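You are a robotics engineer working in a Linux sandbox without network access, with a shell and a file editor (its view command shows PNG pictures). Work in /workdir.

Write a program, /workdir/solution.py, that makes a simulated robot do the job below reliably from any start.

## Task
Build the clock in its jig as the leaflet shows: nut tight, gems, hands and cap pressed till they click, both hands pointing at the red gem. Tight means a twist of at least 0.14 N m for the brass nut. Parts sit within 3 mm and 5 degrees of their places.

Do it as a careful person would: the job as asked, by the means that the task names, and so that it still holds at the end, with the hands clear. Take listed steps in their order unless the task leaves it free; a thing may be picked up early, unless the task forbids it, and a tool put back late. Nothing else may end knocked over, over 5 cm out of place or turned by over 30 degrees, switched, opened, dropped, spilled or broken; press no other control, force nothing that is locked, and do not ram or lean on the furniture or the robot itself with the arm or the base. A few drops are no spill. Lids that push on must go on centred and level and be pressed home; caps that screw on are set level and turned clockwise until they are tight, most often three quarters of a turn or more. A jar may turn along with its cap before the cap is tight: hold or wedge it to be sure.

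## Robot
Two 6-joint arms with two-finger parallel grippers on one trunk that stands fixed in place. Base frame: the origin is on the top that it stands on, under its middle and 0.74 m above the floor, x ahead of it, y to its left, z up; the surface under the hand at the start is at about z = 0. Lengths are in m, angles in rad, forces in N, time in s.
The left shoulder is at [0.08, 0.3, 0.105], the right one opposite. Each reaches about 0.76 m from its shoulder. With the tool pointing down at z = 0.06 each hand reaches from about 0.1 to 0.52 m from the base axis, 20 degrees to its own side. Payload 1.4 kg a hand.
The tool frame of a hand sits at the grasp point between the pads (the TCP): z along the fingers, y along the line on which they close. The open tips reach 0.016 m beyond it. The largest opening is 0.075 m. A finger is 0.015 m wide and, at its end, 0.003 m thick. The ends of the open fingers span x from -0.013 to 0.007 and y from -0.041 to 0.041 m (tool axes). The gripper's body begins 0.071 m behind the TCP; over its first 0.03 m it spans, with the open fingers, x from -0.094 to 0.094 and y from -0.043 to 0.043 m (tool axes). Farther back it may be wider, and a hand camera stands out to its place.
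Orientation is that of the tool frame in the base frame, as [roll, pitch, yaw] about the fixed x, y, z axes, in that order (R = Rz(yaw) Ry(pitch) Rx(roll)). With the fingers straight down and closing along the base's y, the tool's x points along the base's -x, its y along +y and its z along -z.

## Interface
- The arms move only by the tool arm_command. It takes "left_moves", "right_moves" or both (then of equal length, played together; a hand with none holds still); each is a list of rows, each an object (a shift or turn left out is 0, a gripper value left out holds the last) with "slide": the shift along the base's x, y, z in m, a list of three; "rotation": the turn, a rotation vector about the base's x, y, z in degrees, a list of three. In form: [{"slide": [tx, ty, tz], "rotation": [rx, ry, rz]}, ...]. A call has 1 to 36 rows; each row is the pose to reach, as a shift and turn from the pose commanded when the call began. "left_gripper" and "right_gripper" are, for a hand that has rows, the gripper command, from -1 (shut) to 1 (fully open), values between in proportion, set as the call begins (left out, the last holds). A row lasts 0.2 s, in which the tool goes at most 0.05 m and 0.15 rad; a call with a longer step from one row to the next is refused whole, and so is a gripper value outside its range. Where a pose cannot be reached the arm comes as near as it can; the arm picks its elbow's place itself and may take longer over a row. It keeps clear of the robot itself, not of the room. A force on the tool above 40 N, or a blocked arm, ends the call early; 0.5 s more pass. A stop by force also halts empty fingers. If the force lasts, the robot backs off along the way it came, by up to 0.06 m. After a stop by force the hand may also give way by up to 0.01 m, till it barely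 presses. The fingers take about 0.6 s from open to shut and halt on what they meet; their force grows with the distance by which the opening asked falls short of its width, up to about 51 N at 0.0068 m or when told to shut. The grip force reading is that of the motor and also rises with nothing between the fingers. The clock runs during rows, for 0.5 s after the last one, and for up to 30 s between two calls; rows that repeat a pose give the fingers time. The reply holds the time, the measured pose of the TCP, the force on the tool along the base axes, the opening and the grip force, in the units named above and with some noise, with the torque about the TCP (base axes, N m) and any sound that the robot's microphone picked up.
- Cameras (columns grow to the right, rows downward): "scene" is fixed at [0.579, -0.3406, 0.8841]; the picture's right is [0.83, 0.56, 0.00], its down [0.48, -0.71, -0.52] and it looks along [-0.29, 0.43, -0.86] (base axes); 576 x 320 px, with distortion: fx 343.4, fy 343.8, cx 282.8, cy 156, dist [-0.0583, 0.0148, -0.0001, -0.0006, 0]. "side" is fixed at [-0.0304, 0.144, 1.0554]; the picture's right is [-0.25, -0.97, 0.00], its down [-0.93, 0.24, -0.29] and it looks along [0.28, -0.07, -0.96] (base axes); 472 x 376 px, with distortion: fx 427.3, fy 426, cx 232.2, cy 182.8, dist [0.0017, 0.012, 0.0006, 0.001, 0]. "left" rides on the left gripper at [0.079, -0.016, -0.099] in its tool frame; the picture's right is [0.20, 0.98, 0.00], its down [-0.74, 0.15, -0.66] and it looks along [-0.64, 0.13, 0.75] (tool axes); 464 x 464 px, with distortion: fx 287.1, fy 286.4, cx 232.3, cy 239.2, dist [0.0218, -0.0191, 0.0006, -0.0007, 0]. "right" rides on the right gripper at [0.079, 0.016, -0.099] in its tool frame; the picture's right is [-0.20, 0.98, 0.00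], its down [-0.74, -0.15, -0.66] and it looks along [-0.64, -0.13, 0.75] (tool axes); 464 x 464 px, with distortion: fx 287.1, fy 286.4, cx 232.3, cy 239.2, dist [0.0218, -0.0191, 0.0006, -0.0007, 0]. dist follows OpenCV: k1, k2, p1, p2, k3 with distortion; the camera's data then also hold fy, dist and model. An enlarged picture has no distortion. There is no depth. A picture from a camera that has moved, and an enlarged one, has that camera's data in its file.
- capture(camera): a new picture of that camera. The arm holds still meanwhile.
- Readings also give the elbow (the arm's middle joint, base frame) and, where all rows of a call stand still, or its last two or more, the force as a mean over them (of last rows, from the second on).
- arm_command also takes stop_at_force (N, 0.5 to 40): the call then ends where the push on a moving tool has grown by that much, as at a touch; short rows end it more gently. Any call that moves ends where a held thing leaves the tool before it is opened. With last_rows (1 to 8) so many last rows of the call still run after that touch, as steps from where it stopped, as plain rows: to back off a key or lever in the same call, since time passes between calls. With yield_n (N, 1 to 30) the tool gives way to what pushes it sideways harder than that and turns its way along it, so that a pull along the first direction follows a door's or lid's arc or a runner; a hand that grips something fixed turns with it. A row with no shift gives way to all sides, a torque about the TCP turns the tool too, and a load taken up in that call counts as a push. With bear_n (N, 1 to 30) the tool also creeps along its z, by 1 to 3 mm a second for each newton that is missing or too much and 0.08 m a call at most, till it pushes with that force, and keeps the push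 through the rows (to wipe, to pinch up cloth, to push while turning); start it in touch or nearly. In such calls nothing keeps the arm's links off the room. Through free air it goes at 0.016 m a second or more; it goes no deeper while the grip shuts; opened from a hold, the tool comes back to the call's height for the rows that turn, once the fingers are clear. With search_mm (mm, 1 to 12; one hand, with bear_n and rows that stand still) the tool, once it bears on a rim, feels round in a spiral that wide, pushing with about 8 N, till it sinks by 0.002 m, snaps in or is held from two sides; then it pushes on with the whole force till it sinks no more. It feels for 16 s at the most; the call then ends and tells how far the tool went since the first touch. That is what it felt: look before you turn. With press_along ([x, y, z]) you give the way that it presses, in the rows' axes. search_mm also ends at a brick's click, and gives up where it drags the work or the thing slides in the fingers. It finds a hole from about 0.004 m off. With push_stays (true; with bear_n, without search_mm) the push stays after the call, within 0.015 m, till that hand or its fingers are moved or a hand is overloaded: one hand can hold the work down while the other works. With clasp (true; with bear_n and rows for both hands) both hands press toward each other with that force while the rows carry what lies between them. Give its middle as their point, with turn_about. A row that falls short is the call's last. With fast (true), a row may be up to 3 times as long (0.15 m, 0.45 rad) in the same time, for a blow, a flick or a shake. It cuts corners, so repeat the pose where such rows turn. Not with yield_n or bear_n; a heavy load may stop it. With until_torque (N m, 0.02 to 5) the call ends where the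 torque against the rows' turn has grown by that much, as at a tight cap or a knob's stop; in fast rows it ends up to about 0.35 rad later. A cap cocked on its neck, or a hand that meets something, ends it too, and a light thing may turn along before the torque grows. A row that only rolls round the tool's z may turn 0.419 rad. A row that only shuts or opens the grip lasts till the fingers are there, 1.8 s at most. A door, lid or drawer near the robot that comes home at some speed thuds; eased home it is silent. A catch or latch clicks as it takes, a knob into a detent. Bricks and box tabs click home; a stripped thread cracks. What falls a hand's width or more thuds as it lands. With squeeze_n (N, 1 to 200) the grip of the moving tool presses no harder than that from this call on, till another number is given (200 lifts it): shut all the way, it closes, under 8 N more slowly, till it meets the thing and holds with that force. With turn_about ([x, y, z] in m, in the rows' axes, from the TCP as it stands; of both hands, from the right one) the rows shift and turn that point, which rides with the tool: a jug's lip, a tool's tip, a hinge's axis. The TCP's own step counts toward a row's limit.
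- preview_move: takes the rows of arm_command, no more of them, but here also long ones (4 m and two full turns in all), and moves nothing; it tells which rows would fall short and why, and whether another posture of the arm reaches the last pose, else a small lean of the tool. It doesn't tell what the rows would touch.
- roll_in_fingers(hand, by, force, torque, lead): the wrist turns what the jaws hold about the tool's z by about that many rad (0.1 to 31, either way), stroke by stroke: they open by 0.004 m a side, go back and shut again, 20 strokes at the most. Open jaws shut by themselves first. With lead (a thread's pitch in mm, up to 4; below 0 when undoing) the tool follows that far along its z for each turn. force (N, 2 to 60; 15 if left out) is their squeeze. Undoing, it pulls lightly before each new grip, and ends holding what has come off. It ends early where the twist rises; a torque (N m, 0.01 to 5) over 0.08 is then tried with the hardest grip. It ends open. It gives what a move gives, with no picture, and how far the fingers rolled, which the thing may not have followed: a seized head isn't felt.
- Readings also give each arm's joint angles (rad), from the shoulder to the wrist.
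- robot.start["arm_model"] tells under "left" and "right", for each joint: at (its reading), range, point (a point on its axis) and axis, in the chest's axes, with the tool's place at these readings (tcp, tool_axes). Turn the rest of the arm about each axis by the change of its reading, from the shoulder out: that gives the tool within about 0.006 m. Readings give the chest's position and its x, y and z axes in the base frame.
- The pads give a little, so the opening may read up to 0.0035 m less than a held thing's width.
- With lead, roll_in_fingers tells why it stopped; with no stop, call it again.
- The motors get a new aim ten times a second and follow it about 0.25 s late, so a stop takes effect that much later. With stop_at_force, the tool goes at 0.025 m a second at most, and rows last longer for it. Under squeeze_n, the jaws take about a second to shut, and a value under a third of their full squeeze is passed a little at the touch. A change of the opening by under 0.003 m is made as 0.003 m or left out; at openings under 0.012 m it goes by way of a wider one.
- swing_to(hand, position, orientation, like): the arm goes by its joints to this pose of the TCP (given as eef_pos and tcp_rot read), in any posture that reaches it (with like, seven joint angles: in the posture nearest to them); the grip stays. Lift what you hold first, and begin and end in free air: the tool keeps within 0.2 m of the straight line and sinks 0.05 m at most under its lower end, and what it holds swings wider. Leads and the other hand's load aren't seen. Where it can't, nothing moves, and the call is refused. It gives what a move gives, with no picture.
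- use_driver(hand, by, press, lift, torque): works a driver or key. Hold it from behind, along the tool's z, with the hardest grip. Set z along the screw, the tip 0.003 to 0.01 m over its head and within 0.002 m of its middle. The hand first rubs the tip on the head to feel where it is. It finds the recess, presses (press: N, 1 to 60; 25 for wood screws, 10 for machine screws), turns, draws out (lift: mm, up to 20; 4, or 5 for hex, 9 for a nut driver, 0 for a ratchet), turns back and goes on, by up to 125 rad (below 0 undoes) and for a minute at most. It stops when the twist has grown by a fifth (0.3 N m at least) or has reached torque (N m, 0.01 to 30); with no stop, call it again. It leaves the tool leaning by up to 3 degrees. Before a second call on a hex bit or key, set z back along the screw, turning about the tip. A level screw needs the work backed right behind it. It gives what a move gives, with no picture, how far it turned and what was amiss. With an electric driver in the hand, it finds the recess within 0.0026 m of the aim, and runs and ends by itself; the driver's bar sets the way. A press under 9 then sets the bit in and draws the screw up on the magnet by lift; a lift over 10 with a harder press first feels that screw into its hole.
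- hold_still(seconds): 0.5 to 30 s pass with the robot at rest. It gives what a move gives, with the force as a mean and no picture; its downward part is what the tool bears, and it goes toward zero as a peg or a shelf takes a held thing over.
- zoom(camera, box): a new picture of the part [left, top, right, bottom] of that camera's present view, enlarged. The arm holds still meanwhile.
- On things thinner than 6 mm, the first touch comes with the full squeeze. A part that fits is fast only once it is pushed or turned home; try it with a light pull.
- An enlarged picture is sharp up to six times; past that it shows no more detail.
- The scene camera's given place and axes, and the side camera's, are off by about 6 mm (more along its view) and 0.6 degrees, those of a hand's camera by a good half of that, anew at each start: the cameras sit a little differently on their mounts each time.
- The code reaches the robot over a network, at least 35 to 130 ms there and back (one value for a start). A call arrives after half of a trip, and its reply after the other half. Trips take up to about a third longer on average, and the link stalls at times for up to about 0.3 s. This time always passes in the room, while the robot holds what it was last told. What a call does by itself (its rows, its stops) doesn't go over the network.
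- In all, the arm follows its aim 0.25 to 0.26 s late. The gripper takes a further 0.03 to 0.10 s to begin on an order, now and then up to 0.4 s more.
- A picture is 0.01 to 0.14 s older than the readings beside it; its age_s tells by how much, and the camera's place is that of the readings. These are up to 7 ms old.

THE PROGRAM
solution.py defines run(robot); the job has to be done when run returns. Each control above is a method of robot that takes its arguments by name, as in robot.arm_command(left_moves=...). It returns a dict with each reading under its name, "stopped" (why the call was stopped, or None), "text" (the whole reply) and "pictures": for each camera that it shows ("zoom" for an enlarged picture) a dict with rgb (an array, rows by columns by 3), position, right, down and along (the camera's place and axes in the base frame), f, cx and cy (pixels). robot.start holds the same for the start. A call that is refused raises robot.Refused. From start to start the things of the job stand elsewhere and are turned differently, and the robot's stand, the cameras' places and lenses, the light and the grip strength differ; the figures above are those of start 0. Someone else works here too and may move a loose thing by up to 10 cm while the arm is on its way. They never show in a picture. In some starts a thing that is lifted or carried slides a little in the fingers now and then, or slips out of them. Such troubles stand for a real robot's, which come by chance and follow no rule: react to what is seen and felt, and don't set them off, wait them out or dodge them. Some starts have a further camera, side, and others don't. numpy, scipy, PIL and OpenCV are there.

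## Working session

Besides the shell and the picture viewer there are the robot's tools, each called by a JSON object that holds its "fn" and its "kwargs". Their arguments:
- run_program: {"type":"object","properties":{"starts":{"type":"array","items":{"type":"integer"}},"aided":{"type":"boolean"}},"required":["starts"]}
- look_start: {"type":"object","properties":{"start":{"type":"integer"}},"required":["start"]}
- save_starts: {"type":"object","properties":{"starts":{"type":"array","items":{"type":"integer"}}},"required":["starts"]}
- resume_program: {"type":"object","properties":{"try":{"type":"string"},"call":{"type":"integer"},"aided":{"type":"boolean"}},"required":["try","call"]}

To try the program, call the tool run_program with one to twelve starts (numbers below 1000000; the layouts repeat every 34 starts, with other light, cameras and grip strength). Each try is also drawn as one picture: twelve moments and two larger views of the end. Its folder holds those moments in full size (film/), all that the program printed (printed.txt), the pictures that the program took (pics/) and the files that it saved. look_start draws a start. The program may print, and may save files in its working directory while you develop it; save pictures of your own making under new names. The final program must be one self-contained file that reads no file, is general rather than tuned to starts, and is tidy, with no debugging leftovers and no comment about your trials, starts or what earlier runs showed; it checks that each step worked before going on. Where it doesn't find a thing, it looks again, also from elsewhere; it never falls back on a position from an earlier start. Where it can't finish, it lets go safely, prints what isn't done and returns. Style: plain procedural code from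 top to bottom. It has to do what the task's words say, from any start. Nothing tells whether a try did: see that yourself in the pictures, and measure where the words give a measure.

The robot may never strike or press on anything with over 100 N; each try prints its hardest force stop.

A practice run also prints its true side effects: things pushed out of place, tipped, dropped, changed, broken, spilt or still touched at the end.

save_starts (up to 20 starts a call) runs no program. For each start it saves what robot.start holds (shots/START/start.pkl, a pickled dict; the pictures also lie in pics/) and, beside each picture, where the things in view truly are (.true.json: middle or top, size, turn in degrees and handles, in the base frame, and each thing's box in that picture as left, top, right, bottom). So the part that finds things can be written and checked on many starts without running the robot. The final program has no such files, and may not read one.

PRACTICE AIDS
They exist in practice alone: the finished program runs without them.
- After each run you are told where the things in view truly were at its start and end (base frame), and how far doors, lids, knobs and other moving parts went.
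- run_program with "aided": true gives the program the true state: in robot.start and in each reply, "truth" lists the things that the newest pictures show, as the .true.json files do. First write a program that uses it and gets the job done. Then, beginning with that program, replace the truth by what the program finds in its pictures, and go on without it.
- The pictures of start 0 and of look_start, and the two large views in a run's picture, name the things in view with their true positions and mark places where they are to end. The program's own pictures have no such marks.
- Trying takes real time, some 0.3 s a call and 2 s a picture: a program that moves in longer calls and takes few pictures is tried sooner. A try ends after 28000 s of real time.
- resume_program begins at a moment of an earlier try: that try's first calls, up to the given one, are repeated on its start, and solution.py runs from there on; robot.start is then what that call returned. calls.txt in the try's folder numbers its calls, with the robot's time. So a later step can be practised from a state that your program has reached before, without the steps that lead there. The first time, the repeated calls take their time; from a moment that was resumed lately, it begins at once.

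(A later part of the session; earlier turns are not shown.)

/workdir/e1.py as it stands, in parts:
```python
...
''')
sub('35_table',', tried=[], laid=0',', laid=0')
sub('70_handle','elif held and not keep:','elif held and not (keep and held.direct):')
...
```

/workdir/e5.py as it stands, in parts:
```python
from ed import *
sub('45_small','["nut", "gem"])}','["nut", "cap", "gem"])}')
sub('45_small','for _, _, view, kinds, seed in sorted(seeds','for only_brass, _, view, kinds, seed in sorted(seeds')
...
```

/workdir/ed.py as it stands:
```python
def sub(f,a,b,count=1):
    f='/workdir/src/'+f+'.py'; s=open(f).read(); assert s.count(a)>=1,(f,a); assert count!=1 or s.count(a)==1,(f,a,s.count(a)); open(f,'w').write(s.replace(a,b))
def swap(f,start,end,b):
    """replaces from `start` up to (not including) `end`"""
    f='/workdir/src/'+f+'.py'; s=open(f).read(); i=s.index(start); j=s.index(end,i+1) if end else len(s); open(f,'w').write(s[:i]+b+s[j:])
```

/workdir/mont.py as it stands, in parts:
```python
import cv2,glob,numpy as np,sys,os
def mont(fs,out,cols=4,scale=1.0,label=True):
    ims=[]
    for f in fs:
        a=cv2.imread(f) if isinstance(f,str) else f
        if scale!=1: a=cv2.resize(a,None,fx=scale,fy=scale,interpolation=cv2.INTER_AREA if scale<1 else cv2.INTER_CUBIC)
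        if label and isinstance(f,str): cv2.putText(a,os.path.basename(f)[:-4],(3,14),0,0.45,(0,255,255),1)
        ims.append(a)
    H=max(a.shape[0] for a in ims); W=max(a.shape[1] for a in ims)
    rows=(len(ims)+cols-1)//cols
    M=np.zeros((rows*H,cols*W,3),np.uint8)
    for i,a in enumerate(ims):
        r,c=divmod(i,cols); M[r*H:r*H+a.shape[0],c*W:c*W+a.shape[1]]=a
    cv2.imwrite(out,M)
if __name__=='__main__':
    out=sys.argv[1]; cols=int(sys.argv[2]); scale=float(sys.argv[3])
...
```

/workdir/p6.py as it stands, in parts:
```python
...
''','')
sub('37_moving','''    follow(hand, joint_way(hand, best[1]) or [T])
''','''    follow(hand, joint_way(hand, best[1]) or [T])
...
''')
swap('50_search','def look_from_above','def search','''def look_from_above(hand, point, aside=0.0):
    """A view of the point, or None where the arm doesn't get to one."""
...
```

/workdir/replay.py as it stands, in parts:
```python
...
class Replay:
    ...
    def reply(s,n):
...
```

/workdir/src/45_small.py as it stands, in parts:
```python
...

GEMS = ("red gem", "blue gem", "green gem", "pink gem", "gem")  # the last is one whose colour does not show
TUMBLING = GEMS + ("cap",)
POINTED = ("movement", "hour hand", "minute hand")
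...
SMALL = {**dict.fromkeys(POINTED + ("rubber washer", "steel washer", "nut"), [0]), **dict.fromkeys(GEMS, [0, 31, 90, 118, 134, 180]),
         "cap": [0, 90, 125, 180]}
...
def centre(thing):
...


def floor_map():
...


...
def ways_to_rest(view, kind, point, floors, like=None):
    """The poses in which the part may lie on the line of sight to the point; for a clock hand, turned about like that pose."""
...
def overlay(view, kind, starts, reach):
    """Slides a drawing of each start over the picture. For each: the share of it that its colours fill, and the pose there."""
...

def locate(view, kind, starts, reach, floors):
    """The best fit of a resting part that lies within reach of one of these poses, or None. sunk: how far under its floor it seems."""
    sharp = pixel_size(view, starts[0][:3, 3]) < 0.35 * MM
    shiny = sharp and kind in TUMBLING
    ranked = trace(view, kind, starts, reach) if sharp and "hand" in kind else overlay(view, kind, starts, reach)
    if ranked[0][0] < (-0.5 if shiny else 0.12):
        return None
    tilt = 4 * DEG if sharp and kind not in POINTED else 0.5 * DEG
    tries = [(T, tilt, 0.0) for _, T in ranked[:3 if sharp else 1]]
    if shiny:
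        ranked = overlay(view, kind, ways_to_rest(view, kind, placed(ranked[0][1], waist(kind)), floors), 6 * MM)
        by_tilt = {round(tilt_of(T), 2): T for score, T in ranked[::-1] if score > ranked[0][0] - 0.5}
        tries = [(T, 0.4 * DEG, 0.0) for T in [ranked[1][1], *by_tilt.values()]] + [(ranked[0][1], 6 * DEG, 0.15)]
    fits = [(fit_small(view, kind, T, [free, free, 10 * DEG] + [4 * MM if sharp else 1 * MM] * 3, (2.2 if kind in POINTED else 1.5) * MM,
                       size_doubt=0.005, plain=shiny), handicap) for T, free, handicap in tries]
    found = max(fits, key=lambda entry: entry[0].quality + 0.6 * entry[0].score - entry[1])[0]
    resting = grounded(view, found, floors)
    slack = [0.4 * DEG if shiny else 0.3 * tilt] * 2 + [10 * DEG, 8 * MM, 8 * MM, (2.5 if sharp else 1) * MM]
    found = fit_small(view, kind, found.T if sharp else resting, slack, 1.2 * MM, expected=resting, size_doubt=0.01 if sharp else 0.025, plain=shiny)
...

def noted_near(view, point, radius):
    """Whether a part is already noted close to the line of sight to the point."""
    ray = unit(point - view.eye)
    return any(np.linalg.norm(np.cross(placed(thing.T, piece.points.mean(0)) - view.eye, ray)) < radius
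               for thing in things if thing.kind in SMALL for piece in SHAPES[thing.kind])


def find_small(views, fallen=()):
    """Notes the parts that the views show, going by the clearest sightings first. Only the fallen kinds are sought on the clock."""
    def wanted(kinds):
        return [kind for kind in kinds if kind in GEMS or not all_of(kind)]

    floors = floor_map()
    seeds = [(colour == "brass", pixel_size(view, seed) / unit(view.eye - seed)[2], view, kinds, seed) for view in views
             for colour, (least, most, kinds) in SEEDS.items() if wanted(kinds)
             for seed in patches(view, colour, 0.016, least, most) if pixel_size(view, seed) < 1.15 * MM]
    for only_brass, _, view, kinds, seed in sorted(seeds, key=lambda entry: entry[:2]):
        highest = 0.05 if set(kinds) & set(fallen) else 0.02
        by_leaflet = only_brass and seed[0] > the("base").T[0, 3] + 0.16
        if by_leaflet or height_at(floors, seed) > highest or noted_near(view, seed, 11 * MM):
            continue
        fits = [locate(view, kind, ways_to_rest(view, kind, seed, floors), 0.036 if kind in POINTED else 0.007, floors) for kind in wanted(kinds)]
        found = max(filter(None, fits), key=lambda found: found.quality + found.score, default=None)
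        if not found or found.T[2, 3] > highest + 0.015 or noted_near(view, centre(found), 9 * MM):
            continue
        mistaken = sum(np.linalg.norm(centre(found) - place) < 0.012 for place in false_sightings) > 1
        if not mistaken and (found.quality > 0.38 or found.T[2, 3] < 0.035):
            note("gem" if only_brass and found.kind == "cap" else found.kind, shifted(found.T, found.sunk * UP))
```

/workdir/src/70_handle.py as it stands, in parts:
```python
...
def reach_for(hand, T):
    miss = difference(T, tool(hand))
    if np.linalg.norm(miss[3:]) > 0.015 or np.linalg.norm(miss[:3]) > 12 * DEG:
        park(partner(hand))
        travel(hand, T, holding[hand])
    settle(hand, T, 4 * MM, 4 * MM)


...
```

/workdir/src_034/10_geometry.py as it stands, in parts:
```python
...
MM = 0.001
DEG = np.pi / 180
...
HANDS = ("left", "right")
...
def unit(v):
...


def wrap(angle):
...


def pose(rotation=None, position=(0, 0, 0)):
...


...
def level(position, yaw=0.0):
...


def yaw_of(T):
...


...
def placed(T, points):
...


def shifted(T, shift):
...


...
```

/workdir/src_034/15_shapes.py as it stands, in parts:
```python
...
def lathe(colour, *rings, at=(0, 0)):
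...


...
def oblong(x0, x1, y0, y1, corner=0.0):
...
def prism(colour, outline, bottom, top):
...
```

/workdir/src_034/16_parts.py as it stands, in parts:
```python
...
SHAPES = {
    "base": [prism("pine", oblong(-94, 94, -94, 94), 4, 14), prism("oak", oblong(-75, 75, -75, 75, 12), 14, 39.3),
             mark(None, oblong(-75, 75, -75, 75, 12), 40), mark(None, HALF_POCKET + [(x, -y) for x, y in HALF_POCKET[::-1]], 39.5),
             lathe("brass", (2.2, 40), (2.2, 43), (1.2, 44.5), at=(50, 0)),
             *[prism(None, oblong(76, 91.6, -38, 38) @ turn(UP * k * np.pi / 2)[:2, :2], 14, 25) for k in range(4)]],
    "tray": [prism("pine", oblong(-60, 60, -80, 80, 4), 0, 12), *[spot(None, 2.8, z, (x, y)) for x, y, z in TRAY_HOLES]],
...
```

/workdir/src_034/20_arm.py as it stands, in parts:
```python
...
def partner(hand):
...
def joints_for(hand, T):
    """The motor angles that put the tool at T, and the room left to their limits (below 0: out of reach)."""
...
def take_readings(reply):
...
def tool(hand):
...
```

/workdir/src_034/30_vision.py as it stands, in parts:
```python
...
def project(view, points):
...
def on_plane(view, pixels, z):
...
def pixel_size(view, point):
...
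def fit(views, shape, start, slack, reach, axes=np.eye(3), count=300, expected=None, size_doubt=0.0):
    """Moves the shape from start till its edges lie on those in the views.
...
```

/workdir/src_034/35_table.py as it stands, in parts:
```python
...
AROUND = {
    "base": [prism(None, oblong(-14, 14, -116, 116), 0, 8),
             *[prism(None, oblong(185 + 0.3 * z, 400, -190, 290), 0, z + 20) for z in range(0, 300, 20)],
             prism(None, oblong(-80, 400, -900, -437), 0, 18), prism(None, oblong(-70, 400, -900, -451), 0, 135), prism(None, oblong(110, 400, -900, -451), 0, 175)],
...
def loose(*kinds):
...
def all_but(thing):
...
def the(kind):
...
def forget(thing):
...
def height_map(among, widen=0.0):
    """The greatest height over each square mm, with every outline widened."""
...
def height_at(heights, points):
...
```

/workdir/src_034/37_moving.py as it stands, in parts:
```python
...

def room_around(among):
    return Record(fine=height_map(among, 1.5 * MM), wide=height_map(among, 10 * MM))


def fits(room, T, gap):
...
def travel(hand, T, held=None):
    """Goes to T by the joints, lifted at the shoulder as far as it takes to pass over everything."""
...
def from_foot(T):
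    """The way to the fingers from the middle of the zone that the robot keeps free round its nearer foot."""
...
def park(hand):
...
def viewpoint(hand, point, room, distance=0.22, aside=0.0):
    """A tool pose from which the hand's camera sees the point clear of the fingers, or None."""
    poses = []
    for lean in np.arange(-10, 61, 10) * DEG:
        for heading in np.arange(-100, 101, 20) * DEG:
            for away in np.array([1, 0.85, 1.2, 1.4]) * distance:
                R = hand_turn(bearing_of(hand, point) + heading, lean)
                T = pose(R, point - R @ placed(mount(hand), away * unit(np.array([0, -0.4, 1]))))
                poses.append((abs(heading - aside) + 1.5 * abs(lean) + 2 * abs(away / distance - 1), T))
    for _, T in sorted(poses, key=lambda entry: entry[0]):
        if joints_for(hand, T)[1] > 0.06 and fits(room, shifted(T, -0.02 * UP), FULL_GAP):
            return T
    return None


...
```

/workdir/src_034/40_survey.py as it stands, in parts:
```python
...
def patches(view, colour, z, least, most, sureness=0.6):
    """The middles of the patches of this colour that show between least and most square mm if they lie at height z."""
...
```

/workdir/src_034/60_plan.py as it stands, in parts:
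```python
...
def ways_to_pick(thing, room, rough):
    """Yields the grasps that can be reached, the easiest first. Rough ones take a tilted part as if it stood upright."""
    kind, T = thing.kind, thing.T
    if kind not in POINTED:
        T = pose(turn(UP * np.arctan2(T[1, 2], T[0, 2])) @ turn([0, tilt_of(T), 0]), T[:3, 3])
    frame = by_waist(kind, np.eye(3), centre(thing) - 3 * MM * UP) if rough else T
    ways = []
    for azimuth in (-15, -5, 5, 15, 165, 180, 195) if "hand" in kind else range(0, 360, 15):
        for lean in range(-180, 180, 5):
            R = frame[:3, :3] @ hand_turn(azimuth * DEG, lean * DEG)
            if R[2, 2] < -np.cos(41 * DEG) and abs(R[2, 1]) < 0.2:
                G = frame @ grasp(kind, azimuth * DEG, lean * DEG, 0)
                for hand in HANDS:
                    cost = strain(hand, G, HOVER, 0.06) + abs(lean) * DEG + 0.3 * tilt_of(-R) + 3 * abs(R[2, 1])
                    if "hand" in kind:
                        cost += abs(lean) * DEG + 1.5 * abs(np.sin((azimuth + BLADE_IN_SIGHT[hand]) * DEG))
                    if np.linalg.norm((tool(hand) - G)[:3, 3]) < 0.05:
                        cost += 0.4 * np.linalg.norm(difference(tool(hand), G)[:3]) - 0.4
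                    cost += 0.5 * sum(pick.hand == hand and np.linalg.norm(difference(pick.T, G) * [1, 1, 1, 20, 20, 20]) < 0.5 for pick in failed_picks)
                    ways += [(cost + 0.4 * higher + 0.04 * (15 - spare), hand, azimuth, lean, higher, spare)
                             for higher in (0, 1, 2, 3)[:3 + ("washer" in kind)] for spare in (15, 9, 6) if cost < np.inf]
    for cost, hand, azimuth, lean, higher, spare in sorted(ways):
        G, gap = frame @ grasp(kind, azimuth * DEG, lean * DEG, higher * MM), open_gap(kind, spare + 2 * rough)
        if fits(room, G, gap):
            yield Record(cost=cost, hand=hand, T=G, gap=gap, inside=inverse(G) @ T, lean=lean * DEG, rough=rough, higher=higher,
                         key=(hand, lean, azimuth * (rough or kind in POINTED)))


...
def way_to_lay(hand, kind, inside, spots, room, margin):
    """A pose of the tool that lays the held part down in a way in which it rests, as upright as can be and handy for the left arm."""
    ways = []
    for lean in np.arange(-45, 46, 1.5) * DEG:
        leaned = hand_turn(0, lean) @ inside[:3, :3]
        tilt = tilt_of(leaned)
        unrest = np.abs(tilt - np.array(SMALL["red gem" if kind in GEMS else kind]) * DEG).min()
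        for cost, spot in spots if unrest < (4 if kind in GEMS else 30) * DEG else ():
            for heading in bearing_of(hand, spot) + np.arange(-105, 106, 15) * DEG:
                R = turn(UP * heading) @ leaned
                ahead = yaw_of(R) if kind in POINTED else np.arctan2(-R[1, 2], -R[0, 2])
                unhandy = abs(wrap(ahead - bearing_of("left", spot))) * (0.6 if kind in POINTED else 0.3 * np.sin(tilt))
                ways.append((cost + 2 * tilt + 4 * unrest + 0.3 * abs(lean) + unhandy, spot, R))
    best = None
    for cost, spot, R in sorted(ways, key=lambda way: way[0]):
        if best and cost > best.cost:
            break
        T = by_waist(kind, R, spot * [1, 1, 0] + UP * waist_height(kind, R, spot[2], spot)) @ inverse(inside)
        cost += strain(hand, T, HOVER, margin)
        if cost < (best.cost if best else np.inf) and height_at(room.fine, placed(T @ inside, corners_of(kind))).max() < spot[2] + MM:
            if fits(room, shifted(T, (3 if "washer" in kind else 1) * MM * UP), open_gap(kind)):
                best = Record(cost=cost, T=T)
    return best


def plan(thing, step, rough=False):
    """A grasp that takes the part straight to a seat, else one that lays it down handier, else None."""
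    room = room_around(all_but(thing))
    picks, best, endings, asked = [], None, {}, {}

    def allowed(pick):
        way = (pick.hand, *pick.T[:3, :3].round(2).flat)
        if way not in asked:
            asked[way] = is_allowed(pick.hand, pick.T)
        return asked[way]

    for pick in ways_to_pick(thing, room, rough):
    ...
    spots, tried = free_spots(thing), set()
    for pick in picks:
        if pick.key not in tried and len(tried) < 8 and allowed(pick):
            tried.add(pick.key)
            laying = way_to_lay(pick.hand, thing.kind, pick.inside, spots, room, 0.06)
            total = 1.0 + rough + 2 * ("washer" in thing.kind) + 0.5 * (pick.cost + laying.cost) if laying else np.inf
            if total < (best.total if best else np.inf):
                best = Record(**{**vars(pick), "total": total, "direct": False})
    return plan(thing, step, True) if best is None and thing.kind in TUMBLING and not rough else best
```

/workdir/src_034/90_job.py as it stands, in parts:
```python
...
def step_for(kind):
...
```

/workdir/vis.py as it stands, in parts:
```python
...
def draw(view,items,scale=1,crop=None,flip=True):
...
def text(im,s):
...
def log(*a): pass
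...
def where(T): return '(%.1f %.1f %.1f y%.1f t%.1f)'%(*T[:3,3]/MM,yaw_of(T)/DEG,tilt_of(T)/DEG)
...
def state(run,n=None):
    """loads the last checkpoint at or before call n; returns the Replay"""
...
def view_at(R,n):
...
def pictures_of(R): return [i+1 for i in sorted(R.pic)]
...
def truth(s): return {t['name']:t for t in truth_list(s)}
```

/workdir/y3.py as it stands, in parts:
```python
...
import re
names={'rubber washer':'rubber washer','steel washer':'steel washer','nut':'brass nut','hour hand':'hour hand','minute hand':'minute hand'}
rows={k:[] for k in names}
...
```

View /workdir/v/a.png

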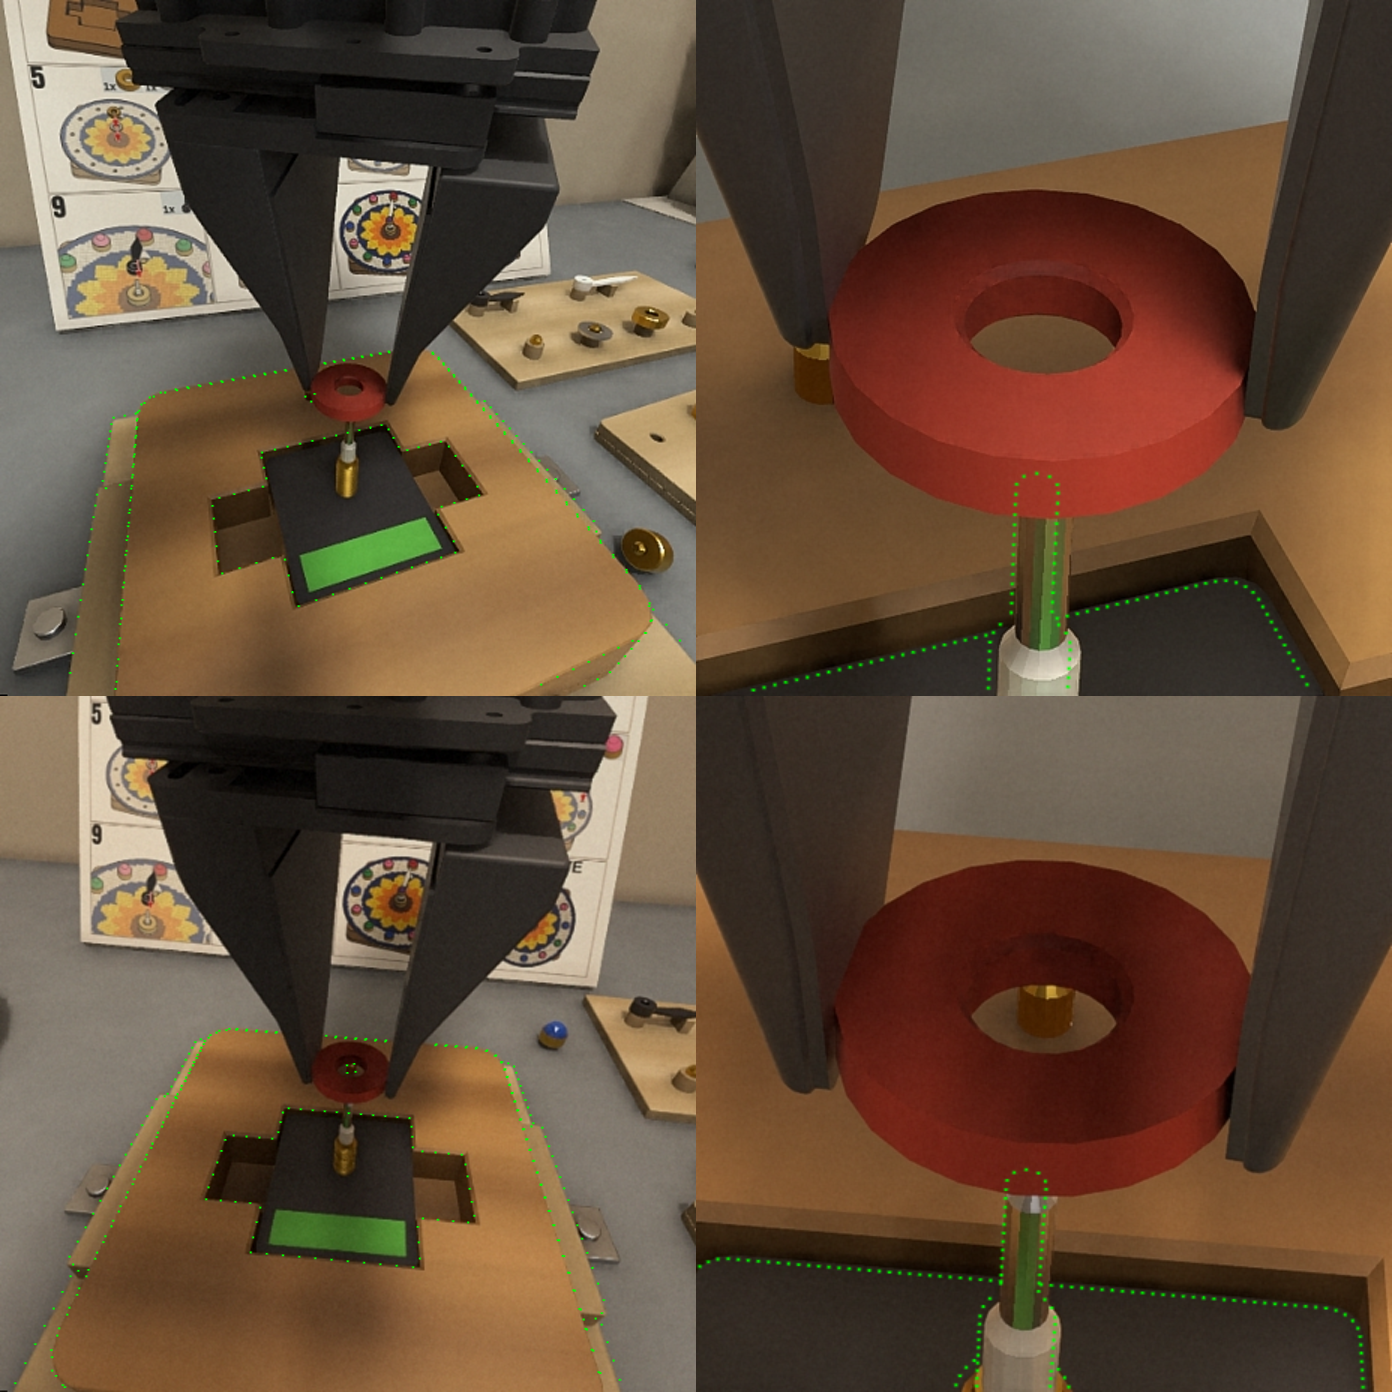

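```bash
cd /workdir; python3 - <<'E'
from vis import *
for run in ('034_start24','034_start13','034_start11','034_start33'):
    R=state(run,45); out=[]; ok=[]
    for i,c in enumerate(R.calls):
        r=c[2]
        if not isinstance(r,dict): continue
        take_readings(r)
        if c[0]=='arm_command':
            for h in HANDS:
                if h+'_moves' in c[1]:
                    d=np.linalg.norm(from_foot(tool(h)))
                    if 'body' in r['text']: out.append((i+1,h[0],round(d*1000),np.round(tool(h)[:3,3]/MM).astype(int).tolist()))
                    else: ok.append(d)
    print(run,out[:14],np.sort(ok)[:8].round(3))
E
```

```text
034_start24 [(60, 'l', 165, [48, 189, 95]), (77, 'l', 209, [163, 350, 110]), (133, 'l', 165, [50, 188, 93]), (239, 'l', 165, [51, 188, 93]), (256, 'l', 206, [165, 349, 104]), (312, 'l', 167, [56, 188, 94]), (354, 'l', 205, [159, 348, 109]), (439, 'l', 165, [47, 188, 94]), (441, 'l', 165, [47, 188, 94]), (442, 'l', 165, [47, 188, 94]), (460, 'l', 161, [48, 190, 88]), (522, 'l', 166, [50, 187, 94]), (571, 'l', 205, [157, 349, 110]), (649, 'l', 164, [49, 188, 93])] [0.18 0.18 0.18 0.18 0.18 0.18 0.18 0.18]
034_start13 [(642, 'l', 205, [24, 152, 118]), (768, 'l', 208, [23, 148, 119]), (956, 'l', 204, [24, 152, 116]), (1174, 'l', 201, [28, 150, 110]), (1432, 'l', 207, [22, 149, 118]), (1522, 'l', 206, [22, 150, 118])] [0.16 0.16 0.16 0.17 0.17 0.19 0.19 0.19]
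034_start11 [(391, 'l', 198, [22, 151, 108]), (635, 'l', 194, [21, 151, 101])] [0.15 0.15 0.15 0.18 0.18 0.18 0.18 0.18]
034_start33 [] [0.16 0.16 0.16 0.16 0.16 0.16 0.17 0.17]
```

```bash
cd /workdir; cat cov.py; cat ed.py; cat > y1.py <<'E'
from vis import *
R=state('034_start13',559); v=view_at(R,559); B=the('base').T
def br(w,x1,h,r,y,top): return [prism(None, oblong(-w, w, -x1, -94), 0, h), lathe(None,(r,h),(r,top),at=(0,-y))]
w=view_at(R,560); B=fit([w],SHAPES['base'],B,[.01]*6,3*MM).T
ims=[draw(v,[(br(12,116,3,4.5,106,6),B)],1.3)]
R=state('034_start11',96); v=view_at(R,96); B=the('base').T
for k in range(3): B=fit([v],SHAPES['base'],B,[0.7*DEG,0.7*DEG,2*DEG,4*MM,4*MM,2.5*MM],4*MM).T
ims.append(draw(v,[(br(12,116,3,4.5,106,6),B@level((0,0,0),np.pi))],5,crop=603))
mont(ims,'v/a.png',2)
E
python3 y1.py
```

```text
# offline planner coverage: cov.py [layouts]  (true places, ideal arm)
from vis import *
import itertools
NAMES={'clock movement':'movement','brass nut':'nut','centre cap':'cap'}
import vis; vis.is_allowed=lambda hand,T: np.linalg.norm(from_foot(T))>.16
def chain(thing):
    out=[]
    for i in range(6):
        p=plan(thing,step_for(thing.kind if thing.kind!='gem' else 'red gem'))
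        if p is None: return out+['NONE'],9
        if p.direct: return out+['%s%.1f'%(p.hand[0],p.total)],p.total
        w=way_to_lay(p.hand,thing.kind,p.inside,free_spots(thing),room_around(all_but(thing)),.02); T=w.T@p.inside; thing.laid+=1
        if thing.kind=='gem': thing.kind='red gem'
        rest=min(SMALL[thing.kind],key=lambda a:abs(a*DEG-tilt_of(T)))
        out.append('%s%s%.1f>%d%s'%(p.hand[0],'R'*p.rough,p.cost,round(tilt_of(T)/DEG),'T' if placed(T,waist(thing.kind))[2]<.0125 and thing.kind in TUMBLING else ''))
        if rest==0: T=by_waist(thing.kind,turn_onto(T[:3,2],UP)@T[:3,:3],placed(T,waist(thing.kind)))
        thing.T=T
    return out+['LOOP'],9
runs={int(d.split('start')[1])%34:d[5:] for d in sorted(glob.glob('runs/03[1-9]_*')) if glob.glob(d+'/state_*.pkl')}
for s in map(int,sys.argv[1:]) if sys.argv[1:] else sorted(runs):
    t0=time.time(); first=min(int(f.split('_')[-1][:-4]) for f in glob.glob(f'runs/{runs[s]}/state_*.pkl')); R=state(runs[s],first)
    for h in HANDS: read_pose[h]=shifted(forward(np.array([(90 if h=='left' else -90)*DEG,.15,1.45,1.35,0,0])),ARM_BASE[h]); trim[h]=0
    for t in things: t.laid=0
    for t in truth_list(s):
        k=NAMES.get(t['name'],t['name'])
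        if k in SMALL and (not all_of(k) or k in GEMS and min(np.linalg.norm(centre(x)[:2]-t['centre'][:2]) for x in things if x.kind in GEMS)>.03):
            Rm=turn(UP*t['yaw']*DEG)@turn([0,t.get('tilt',0)*DEG,0]); p=np.array(t['centre']); fl=max(t['foot_top_z'][0],0)
            note(k,by_waist(k,Rm,np.r_[p[:2],waist_height(k,Rm,fl,p)]))
    res=[]
    for item in JOB:
        if item=='dial': the('dial').T=the('base').T@level(BASE_TOP*UP); continue
        c=loose(item) or (item in GEMS and loose('gem'))
        if not c: res.append(item[:5]+':missing'); continue
        t=c[0]; w=where(t.T); steps,total=chain(t)
        if len(steps)>1 or total>1.5: res.append('%s@%s:%s'%(item[:5],','.join(str(int(v)) for v in map(float,[x.strip('()yt') for x in w.split()[:2]+w.split()[-1:]])),' '.join(steps)))
        t.T=step_for(item).host.T@step_for(item).seats[0]; t.kind=item; t.fixed=True
    print(s,'%ds'%(time.time()-t0),' | '.join(res),flush=True)
def sub(f,a,b,count=1):
    f='/workdir/src/'+f+'.py'; s=open(f).read(); assert s.count(a)>=1,(f,a); assert count!=1 or s.count(a)==1,(f,a,s.count(a)); open(f,'w').write(s.replace(a,b))
def swap(f,start,end,b):
    """replaces from `start` up to (not including) `end`"""
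    f='/workdir/src/'+f+'.py'; s=open(f).read(); i=s.index(start); j=s.index(end,i+1) if end else len(s); open(f,'w').write(s[:i]+b+s[j:])
```

View /workdir/v/a.png

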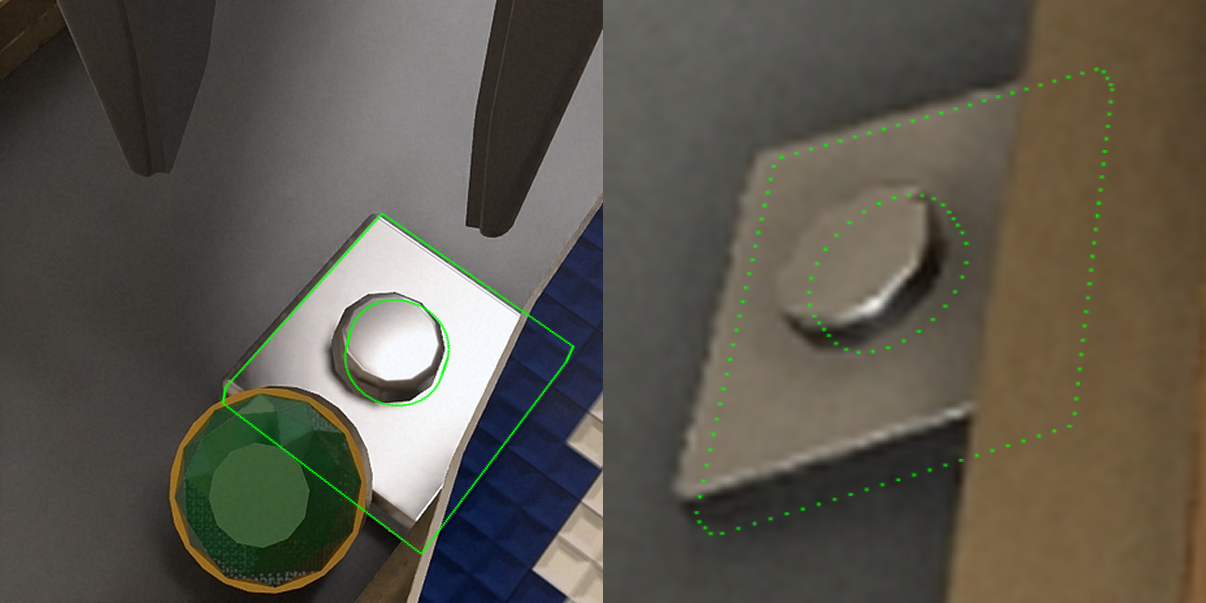

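```bash
cd /workdir; python3 - <<'E'
from ed import *
# keep-outs
sub('35_table','''    "base": [prism(None, oblong(-14, 14, -116, 116), 0, 8),
             *[prism(None, oblong(185 + 0.3 * z, 400, -190, 290), 0, z + 20) for z in range(0, 300, 20)],''',
'''    "base": [prism(None, oblong(-12, 12, -117, 117), 0, 3), *[lathe(None, (5, 3), (5, 6), at=(0, y)) for y in (-107, 107)],
             *[prism(None, oblong(195 + 0.3 * z, 400, -190, 290), 0, z + 10) for z in range(0, 300, 10)],''')
sub('37_moving','''def room_around(among):
    return Record(fine=height_map(among, 1.5 * MM), wide=height_map(among, 10 * MM))''','''def room_around(among, margin=10 * MM):
    return Record(fine=height_map(among, 1.5 * MM), wide=height_map(among, margin))''')
sub('37_moving','if joints_for(hand, T)[1] > 0.06 and fits(','if joints_for(hand, T)[1] > 0.06 and np.linalg.norm(from_foot(T)) > 0.2 and fits(')
sub('50_search','''    park(partner(hand))
    try:
        travel(hand, T)''','''    try:
        park(partner(hand))
        travel(hand, T)''')
# planning
sub('60_plan','''    ways = []
    for azimuth in (-15''','''    heights = (0, 1, 2, 4, 5) if rough else (0, 1, 2, 3) if "washer" in kind else (0, 1, 2)
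    ways = []
    for azimuth in (-15''')
sub('60_plan','for higher in (0, 1, 2, 3)[:3 + ("washer" in kind)] for spare','for higher in heights for spare')
sub('60_plan','''def plan(thing, step, rough=False):
    """A grasp that takes the part straight to a seat, else one that lays it down handier, else None."""
    room = room_around(all_but(thing))
''','''def best_pick(thing, step, room, rough):
    """A grasp that takes the part straight to a seat, else one that lays it down handier, else None."""
''')
sub('60_plan','''    return plan(thing, step, True) if best is None and thing.kind in TUMBLING and not rough else best
''','''    return best


def plan(thing, step):
    """The best grasp, asking less of it and of the room round the hand where there is none."""
    for margin in (10 * MM, 3 * MM):
        room = room_around(all_but(thing), margin)
        pick = best_pick(thing, step, room, False) or thing.kind in TUMBLING and best_pick(thing, step, room, True)
        if pick:
            return pick
    return None
''')
# the movement's two half turns
sub('45_small','''    if shiny:
        ranked = overlay(view, kind, ways''','''    if kind == "movement":
        tries.append(next((T, tilt, 0.0) for _, T in ranked if T[:3, 0] @ ranked[0][1][:3, 0] < -0.9))
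    if shiny:
        ranked = overlay(view, kind, ways''')
swap('45_small','def noted_near','def find_small','''def noted_near(view, point, radius):
    """The parts that are noted close to the line of sight to the point."""
    ray = unit(point - view.eye)
    return [thing for thing in things if thing.kind in SMALL and any(
        np.linalg.norm(np.cross(placed(thing.T, piece.points.mean(0)) - view.eye, ray)) < radius for piece in SHAPES[thing.kind])]


''')
sub('45_small','''        if by_leaflet or height_at(floors, seed) > highest or noted_near(view, seed, 11 * MM):''','''        if by_leaflet or height_at(floors, seed) > highest or noted_near(view, seed, 11 * MM) and kinds != ["movement"]:''')
sub('45_small','''        if not found or found.T[2, 3] > highest + 0.015 or noted_near(view, centre(found), 9 * MM):
            continue
''','''        if found and found.kind == "movement":
            for shaft_taken_for_a_part in noted_near(view, centre(found), 12 * MM):
                forget(shaft_taken_for_a_part)
        if not found or found.T[2, 3] > highest + 0.015 or noted_near(view, centre(found), 9 * MM):
            continue
''')
E
python3 - <<'E'
from vis import *
R=state('034_start24',42); floors=floor_map()
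for n in (53,59,124,126,132,746):
    v=view_at(R,n)
    for seed in patches(v,'label',.016,150,1000):
        f=locate(v,'movement',ways_to_rest(v,'movement',seed,floors),.036,floors)
        print(n,f and (round(f.quality,2),round(f.score,2),where(f.T)))
for run,k in (('034_start33','hour hand'),('034_start13','green gem')):
    R=state(run); import vis; vis.is_allowed=lambda h,T: True
    t=loose(k)[0]
    for x in ((494,497,501) if 'hand' in k else (341.7,340,343)):
        t.T=shifted(t.T,[x*MM-t.T[0,3],0,(18*MM-t.T[2,3])*('hand' in k)]); p=plan(t,step_for(k))
        print(run,x,p and (p.hand,where(p.T),round(p.lean/DEG),p.direct,p.rough,p.higher,round(p.total,2),p.gap))
E
```

```text
53 (0.7, np.float64(0.76), '(183.1 184.6 0.3 y149.8 t0.6)')
59 None
124 None
126 (0.67, np.float64(0.77), '(182.8 184.8 0.4 y149.9 t0.6)')
132 (0.64, np.float64(0.75), '(181.9 183.4 0.2 y149.9 t0.3)')
746 (0.67, np.float64(0.72), '(183.9 182.9 0.1 y149.9 t0.5)')
034_start33 494 ('left', '(493.9 79.2 37.5 y93.1 t164.9)', 15, True, False, 0, np.float64(1.49), 0.028999999999999998)
034_start33 497 ('left', '(496.9 80.0 37.7 y93.1 t159.9)', 20, True, False, 0, np.float64(1.79), 0.023)
034_start33 501 ('left', '(500.9 80.0 37.7 y93.1 t159.9)', 20, True, False, 0, np.float64(1.62), 0.028999999999999998)
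034_start13 341.7 ('left', '(343.7 20.5 23.8 y90.0 t180.0)', 0, False, True, 5, np.float64(3.65), 0.033)
034_start13 340 ('left', '(342.0 20.5 23.8 y90.0 t180.0)', 0, False, True, 5, np.float64(3.65), 0.033)
034_start13 343 ('left', '(345.0 20.5 23.8 y90.0 t180.0)', 0, False, True, 5, np.float64(3.65), 0.033)
```

```bash
cd /workdir; python3 - <<'E'
from ed import *
sub('45_small','''def find_small(views''','''def locate_at_seed(view, kind, seed, floors):
    starts = ways_to_rest(view, kind, seed, floors)
    if kind == "movement":
        label = SHAPES[kind][1].points.mean(0)
        starts = [shifted(T, on_plane(view, project(view, seed), T[2, 3] + label[2])[0] - placed(T, label)) for T in starts]
    return locate(view, kind, starts, 0.036 if "hand" in kind else 0.007, floors)


def find_small(views''')
sub('45_small','[locate(view, kind, ways_to_rest(view, kind, seed, floors), 0.036 if kind in POINTED else 0.007, floors) for kind in wanted(kinds)]','[locate_at_seed(view, kind, seed, floors) for kind in wanted(kinds)]')
sub('45_small','ranked[0][1][:3, 0] < -0.9))','ranked[0][1][:3, 0] < -0.98))')
E
cat > y4.py <<'E'
# movement detection in all survey views of all runs
from vis import *
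runs={int(d.split('start')[1])%34:d[5:] for d in sorted(glob.glob('runs/03[1-9]_*')) if glob.glob(d+'/state_*.pkl')}
for s in sorted(runs):
    first=min(int(f.split('_')[-1][:-4]) for f in glob.glob(f'runs/{runs[s]}/state_*.pkl')); R=state(runs[s],first); floors=floor_map(); t=truth(s)['clock movement']; out=''
    for n in [p for p in pictures_of(R) if p<=first]+([53,59,124,126,132] if s==24 else []):
        v=view_at(R,n)
        for seed in patches(v,'label',.016,150,1000):
            if pixel_size(v,seed)>1.15*MM or height_at(floors,seed)>.02: continue
            f=locate_at_seed(v,'movement',seed,floors); near=np.linalg.norm(seed[:2]-t['centre'][:2])<.06
            good=f and near and abs(wrap(yaw_of(f.T)-(t['yaw']+90)*DEG))<10*DEG
            out+='+' if good else ('W' if near else 'F') if f else '-' if near else ''
    print(s,out,end=' | ',flush=True)
E
time python3 y4.py
```

```text
0 +++ | 1 - | 2 ---- | 3 -- | 4 -- | 5 ---- | 6 --- | 7 - | 8 +- | 9 - | 10 ---- | 11 -- | 12 -- | 13 - | 14  | 15 ---- | 16 --- | 17 ---- | 18 --- | 19 - | 20 --- | 21 ---- | 22 - | 23 - | 24 --------- | 25 ---- | 26 -- | 27 --- | 28 +--- | 29 -- | 30 --- | 31 -- | 32 -- | 33 - | 
real	0m41.575s
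user	0m41.042s
sys	0m0.781s
```

```bash
cd /workdir; python3 - <<'E'
from ed import *
swap('45_small','def locate_at_seed','def find_small','')
sub('45_small','[locate_at_seed(view, kind, seed, floors) for kind in wanted(kinds)]','[locate(view, kind, ways_to_rest(view, kind, seed, floors), 0.036 if kind in POINTED else 0.007, floors) for kind in wanted(kinds)]')
swap('45_small','''    if kind == "movement":
        tries.append''','''    if shiny:
        ranked''','''    if kind == "movement":
        tries += [(T, tilt, 0.0) for T in both_ways_round(view, ranked[0][1], starts[0][2, 3])]
''')
sub('45_small','''def locate(view''','''def both_ways_round(view, T, floor):
    """The two poses of the movement on the floor in which its label shows as it does at T."""
    label = SHAPES["movement"][1].points.mean(0)
    seen = on_plane(view, project(view, placed(T, label)), floor + label[2])[0]
    return [level(seen, yaw_of(T) + half) @ pose(None, -label) for half in (0, np.pi)]


def locate(view''')
E
sed -i "s/f=locate_at_seed(v,'movement',seed,floors)/f=locate(v,'movement',ways_to_rest(v,'movement',seed,floors),.036,floors)/" y4.py; time python3 y4.py
```

```text
0 +++ | 1 + | 2 +--- | 3 +- | 4 ++ | 5 ++++ | 6 ++- | 7 - | 8 +- | 9 + | 10 -++- | 11 -- | 12 +- | 13 + | 14  | 15 ++++ | 16 ++- | 17 ++++ | 18 ++- | 19 - | 20 -++ | 21 ++++ | 22 - | 23 + | 24 ++--+++++ | 25 ++-+ | 26 -- | 27 ++- | 28 +--+ | 29 ++ | 30 +-- | 31 -- | 32 ++ | 33 + | 
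real	0m51.624s
user	0m51.636s
sys	0m0.475s
```

```bash
cd /workdir; cat > y1.py <<'E'
from vis import *
runs={int(d.split('start')[1])%34:d[5:] for d in sorted(glob.glob('runs/03[1-9]_*')) if glob.glob(d+'/state_*.pkl')}
ims=[]
for s in (2,7,11,19,22,26,31,30):
    first=min(int(f.split('_')[-1][:-4]) for f in glob.glob(f'runs/{runs[s]}/state_*.pkl')); R=state(runs[s],first); floors=floor_map(); t=truth(s)['clock movement']
    for n in [p for p in pictures_of(R) if p<=first]:
        v=view_at(R,n)
        for seed in patches(v,'label',.016,150,1000):
            if pixel_size(v,seed)>1.15*MM or height_at(floors,seed)>.02 or np.linalg.norm(seed[:2]-t['centre'][:2])>.06: continue
            if not locate(v,'movement',ways_to_rest(v,'movement',seed,floors),.036,floors): ims.append(text(cv2.resize(draw(v,[]),(260,260),interpolation=cv2.INTER_AREA),f'{s} {n}'))
mont(ims[:18],'v/a.png',6)
E
python3 y1.py
```

```text
(no output)
```

View /workdir/v/a.png

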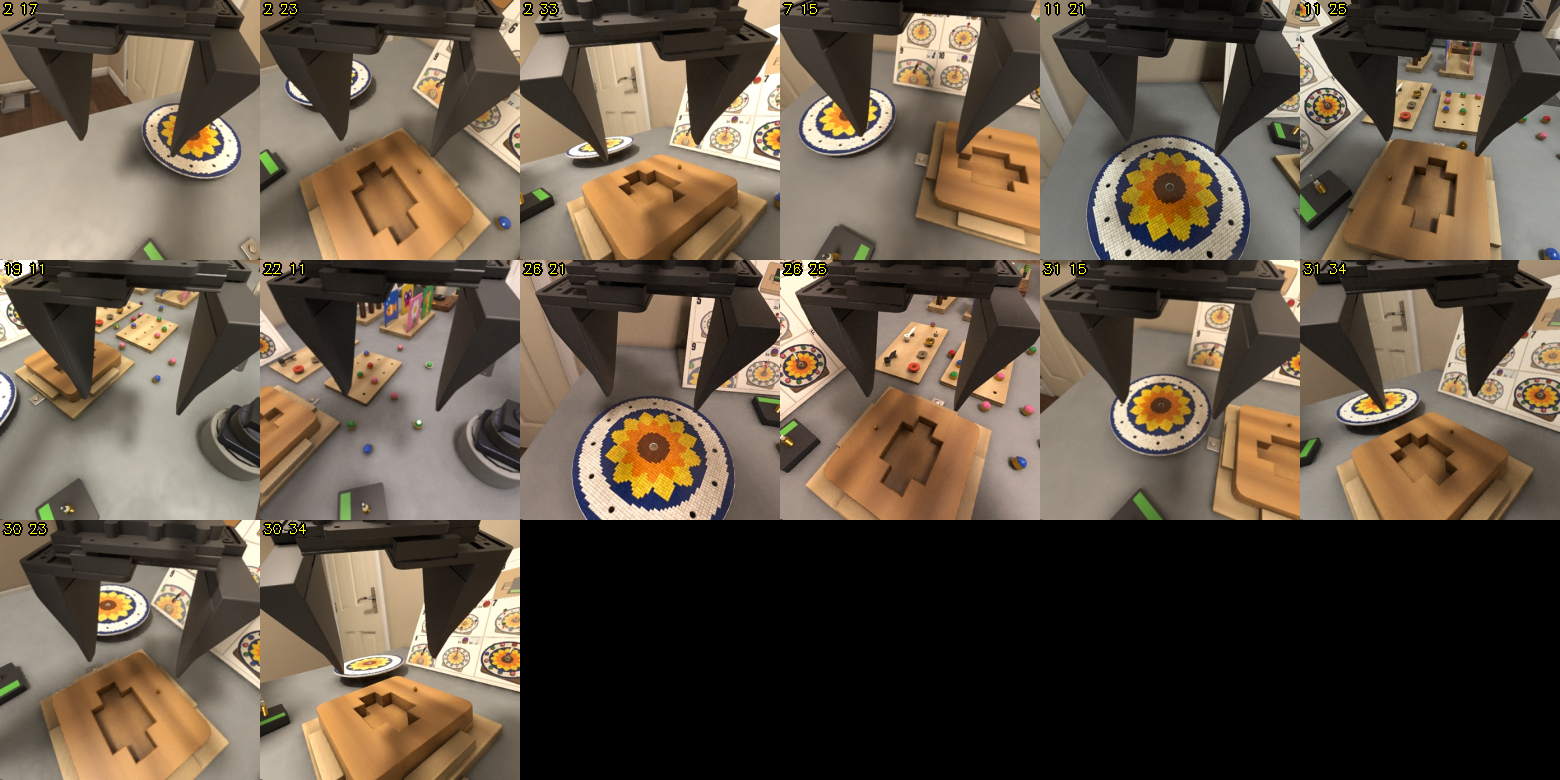

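```bash
cd /workdir; grep -n " cap " runs/034_start18/log.txt runs/034_start{5,21,22,23,24,26,14,25}/log.txt | grep -E "inspect|plan" | cut -c1-190 | sed 's/runs.034_start//; s/log.txt//' | head -30
```

```text
18/:591:[949 3429s] plan cap (402.3 -153.2 18.0 y-2.1 t0.1) right (402.5 -153.3 36.2 y157.2 t179.9) lean 0.0 direct False rough False 1.02 gap 28.0
18/:592:[954 3445s] inspect right cap (409.6 -154.0 8.4 y-12.0 t0.2) q 0.54 s 0.74 moved [7.3, -0.8, -9.6] sunk -0.39
18/:593:[954 3446s] plan cap (409.6 -154.0 8.0 y-12.0 t0.2) right (409.9 -154.0 26.2 y164.5 t179.8) lean 0.0 direct False rough False 0.85 gap 28.0
18/:594:[956 3453s] inspect right cap (408.9 -153.4 8.8 y-3.0 t0.4) q 0.55 s 0.74 moved [-0.7, 0.6, 0.8] sunk -0.78
5/:475:[715 2643s] plan cap (454.1 -59.1 0.0 y-1.2 t0.1) left (454.2 -52.5 19.0 y89.2 t145.0) lean 35.0 direct False rough False 1.9 gap 28.0
5/:476:[718 2654s] inspect left cap (458.1 -62.3 -0.7 y-7.8 t0.3) q 0.55 s 0.69 moved [4.0, -3.2, -0.8] sunk 0.77
5/:485:[734 2690s] inspect left cap (268.7 51.8 11.3 y1.0 t0.2) q 0.71 s 0.87 moved [0.9, -2.2, -0.3] sunk 0.76
5/:486:[734 2690s] plan cap (268.7 51.8 12.0 y1.0 t0.2) left (268.8 51.6 30.2 y131.2 t179.8) lean 0.0 direct True rough False -0.14 gap 28.0
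5/:487:[737 2696s] inspect left cap (265.9 53.8 9.4 y-1.6 t0.2) q 0.72 s 0.8 moved [-2.9, 2.0, -2.6] sunk 2.6
21/:465:[717 2628s] plan cap (357.5 -102.5 0.0 y4.1 t0.1) left (356.4 -101.1 19.3 y129.6 t164.9) lean 15.0 direct True rough False 0.77 gap 28.0
21/:466:[720 2634s] inspect left cap (360.6 -101.9 -1.9 y4.5 t0.7) q 0.76 s 0.89 moved [3.1, 0.6, -1.9] sunk 1.94
22/:556:[917 3666s] plan cap (450.6 -138.2 8.0 y0.7 t0.1) right (450.4 -138.0 26.2 y-51.0 t179.9) lean 0.0 direct False rough False 1.08 gap 28.0
22/:557:[923 3684s] inspect right cap (455.7 -138.0 4.6 y-2.3 t0.5) q 0.82 s 0.77 moved [5.1, 0.2, -3.4] sunk 3.47
22/:565:[937 3716s] inspect right cap (270.1 -9.6 8.6 y-3.2 t0.7) q 0.63 s 0.77 moved [-0.9, 1.4, -2.4] sunk 3.42
22/:566:[937 3716s] plan cap (270.1 -9.6 12.0 y-3.2 t0.7) left (270.2 -9.3 30.7 y126.9 t175.3) lean 5.0 direct True rough False 0.15 gap 28.0
22/:567:[942 3733s] inspect left cap (272.5 -13.5 9.1 y-2.9 t0.5) q 0.7 s 0.83 moved [2.3, -3.8, -2.9] sunk 2.9
23/:454:[702 2546s] plan cap (425.2 -110.3 8.0 y4.6 t0.4) left (421.7 -106.5 27.3 y131.9 t149.8) lean 30.0 direct True rough False 1.44 gap 28.0
23/:455:[705 2554s] inspect left cap (434.4 -113.5 5.6 y-3.8 t0.4) q 0.74 s 0.87 moved [9.2, -3.2, -2.4] sunk 2.42
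23/:456:[705 2554s] plan cap (434.4 -113.5 8.0 y-3.8 t0.4) left (431.1 -109.5 27.3 y129.7 t149.7) lean 30.0 direct True rough False 1.12 gap 28.0
23/:457:[707 2560s] inspect left cap (434.4 -114.0 7.6 y6.9 t0.4) q 0.69 s 0.87 moved [-0.0, -0.5, -0.5] sunk 0.46
24/:892:[1658 5101s] plan cap (351.3 -241.7 0.0 y-1.1 t0.1) right (351.6 -241.7 18.2 y-175.4 t179.9) lean 0.0 direct False rough False 1.01 gap 28.0
24/:893:[1662 5112s] inspect failed cap None
24/:894:[1663 5114s] inspect failed cap None
24/:897:[1667 5121s] plan cap (425.3 -259.6 0.0 y3.3 t0.1) right (425.8 -254.0 20.2 y84.2 t149.9) lean 30.0 direct False rough False 1.91 gap 28.0
24/:898:[1669 5129s] inspect right cap (424.8 -265.8 -3.2 y0.2 t1.2) q 0.7 s 0.84 moved [-0.4, -6.2, -3.2] sunk 3.26
24/:907:[1685 5165s] inspect right cap (277.0 -68.8 10.2 y-16.2 t0.2) q 0.65 s 0.84 moved [2.6, 3.2, -2.0] sunk 1.8
24/:908:[1685 5165s] plan cap (277.0 -68.8 12.0 y-16.2 t0.2) left (276.8 -68.6 30.7 y112.5 t175.2) lean 5.0 direct True rough False 0.12 gap 28.0
24/:909:[1690 5180s] inspect left cap (275.9 -74.1 8.4 y-5.4 t0.4) q 0.66 s 0.82 moved [-1.1, -5.3, -3.6] sunk 3.65
26/:532:[835 3202s] plan cap (450.3 -124.2 8.0 y0.5 t0.4) right (450.4 -124.2 26.2 y155.0 t179.6) lean 0.0 direct False rough False 1.08 gap 28.0
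26/:533:[839 3218s] inspect right cap (456.7 -128.6 -1.2 y-10.2 t0.3) q 0.57 s 0.69 moved [6.4, -4.5, -9.2] sunk 1.2
```

```bash
cd /workdir; cat > y1.py <<'E'
from vis import *
ims=[]
for run,n in (('034_start18',954),('034_start26',839),('034_start5',718),('034_start22',923),('034_start22',937),('034_start24',1690)):
    R=state(run,n); v=view_at(R,n); floors=floor_map(); t=[t for t in R.reply(n)['truth'] if 'cap' in t['name']]
    L=[l for l in open('runs/'+run+'/log.txt') if l.startswith('[%d '%n) and 'inspect' in l][0]; w=[float(x.strip('yt')) for x in L[L.index('(')+1:L.index(')')].split()]
    T=level(np.array(w[:3])*MM); print(run,t and t[0]['centre'],w)
    ims.append(text(draw(v,[(SHAPES['cap'],T)],3,crop=400),run))
    ims.append(cv2.resize(draw(v,[],1),(400,400)))
mont(ims,'v/a.png',4)
E
python3 y1.py
```

```text
034_start18 [0.399, -0.165, 0.024] [409.6, -154.0, 8.4, -12.0, 0.2]
034_start26 [0.455, -0.121, 0.014] [456.7, -128.6, -1.2, -10.2, 0.3]
034_start5 [0.462, -0.06, 0.006] [458.1, -62.3, -0.7, -7.8, 0.3]
034_start22 [0.452, -0.135, 0.014] [455.7, -138.0, 4.6, -2.3, 0.5]
034_start22 [0.266, -0.011, 0.018] [270.1, -9.6, 8.6, -3.2, 0.7]
034_start24 [0.284, -0.069, 0.018] [275.9, -74.1, 8.4, -5.4, 0.4]
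```

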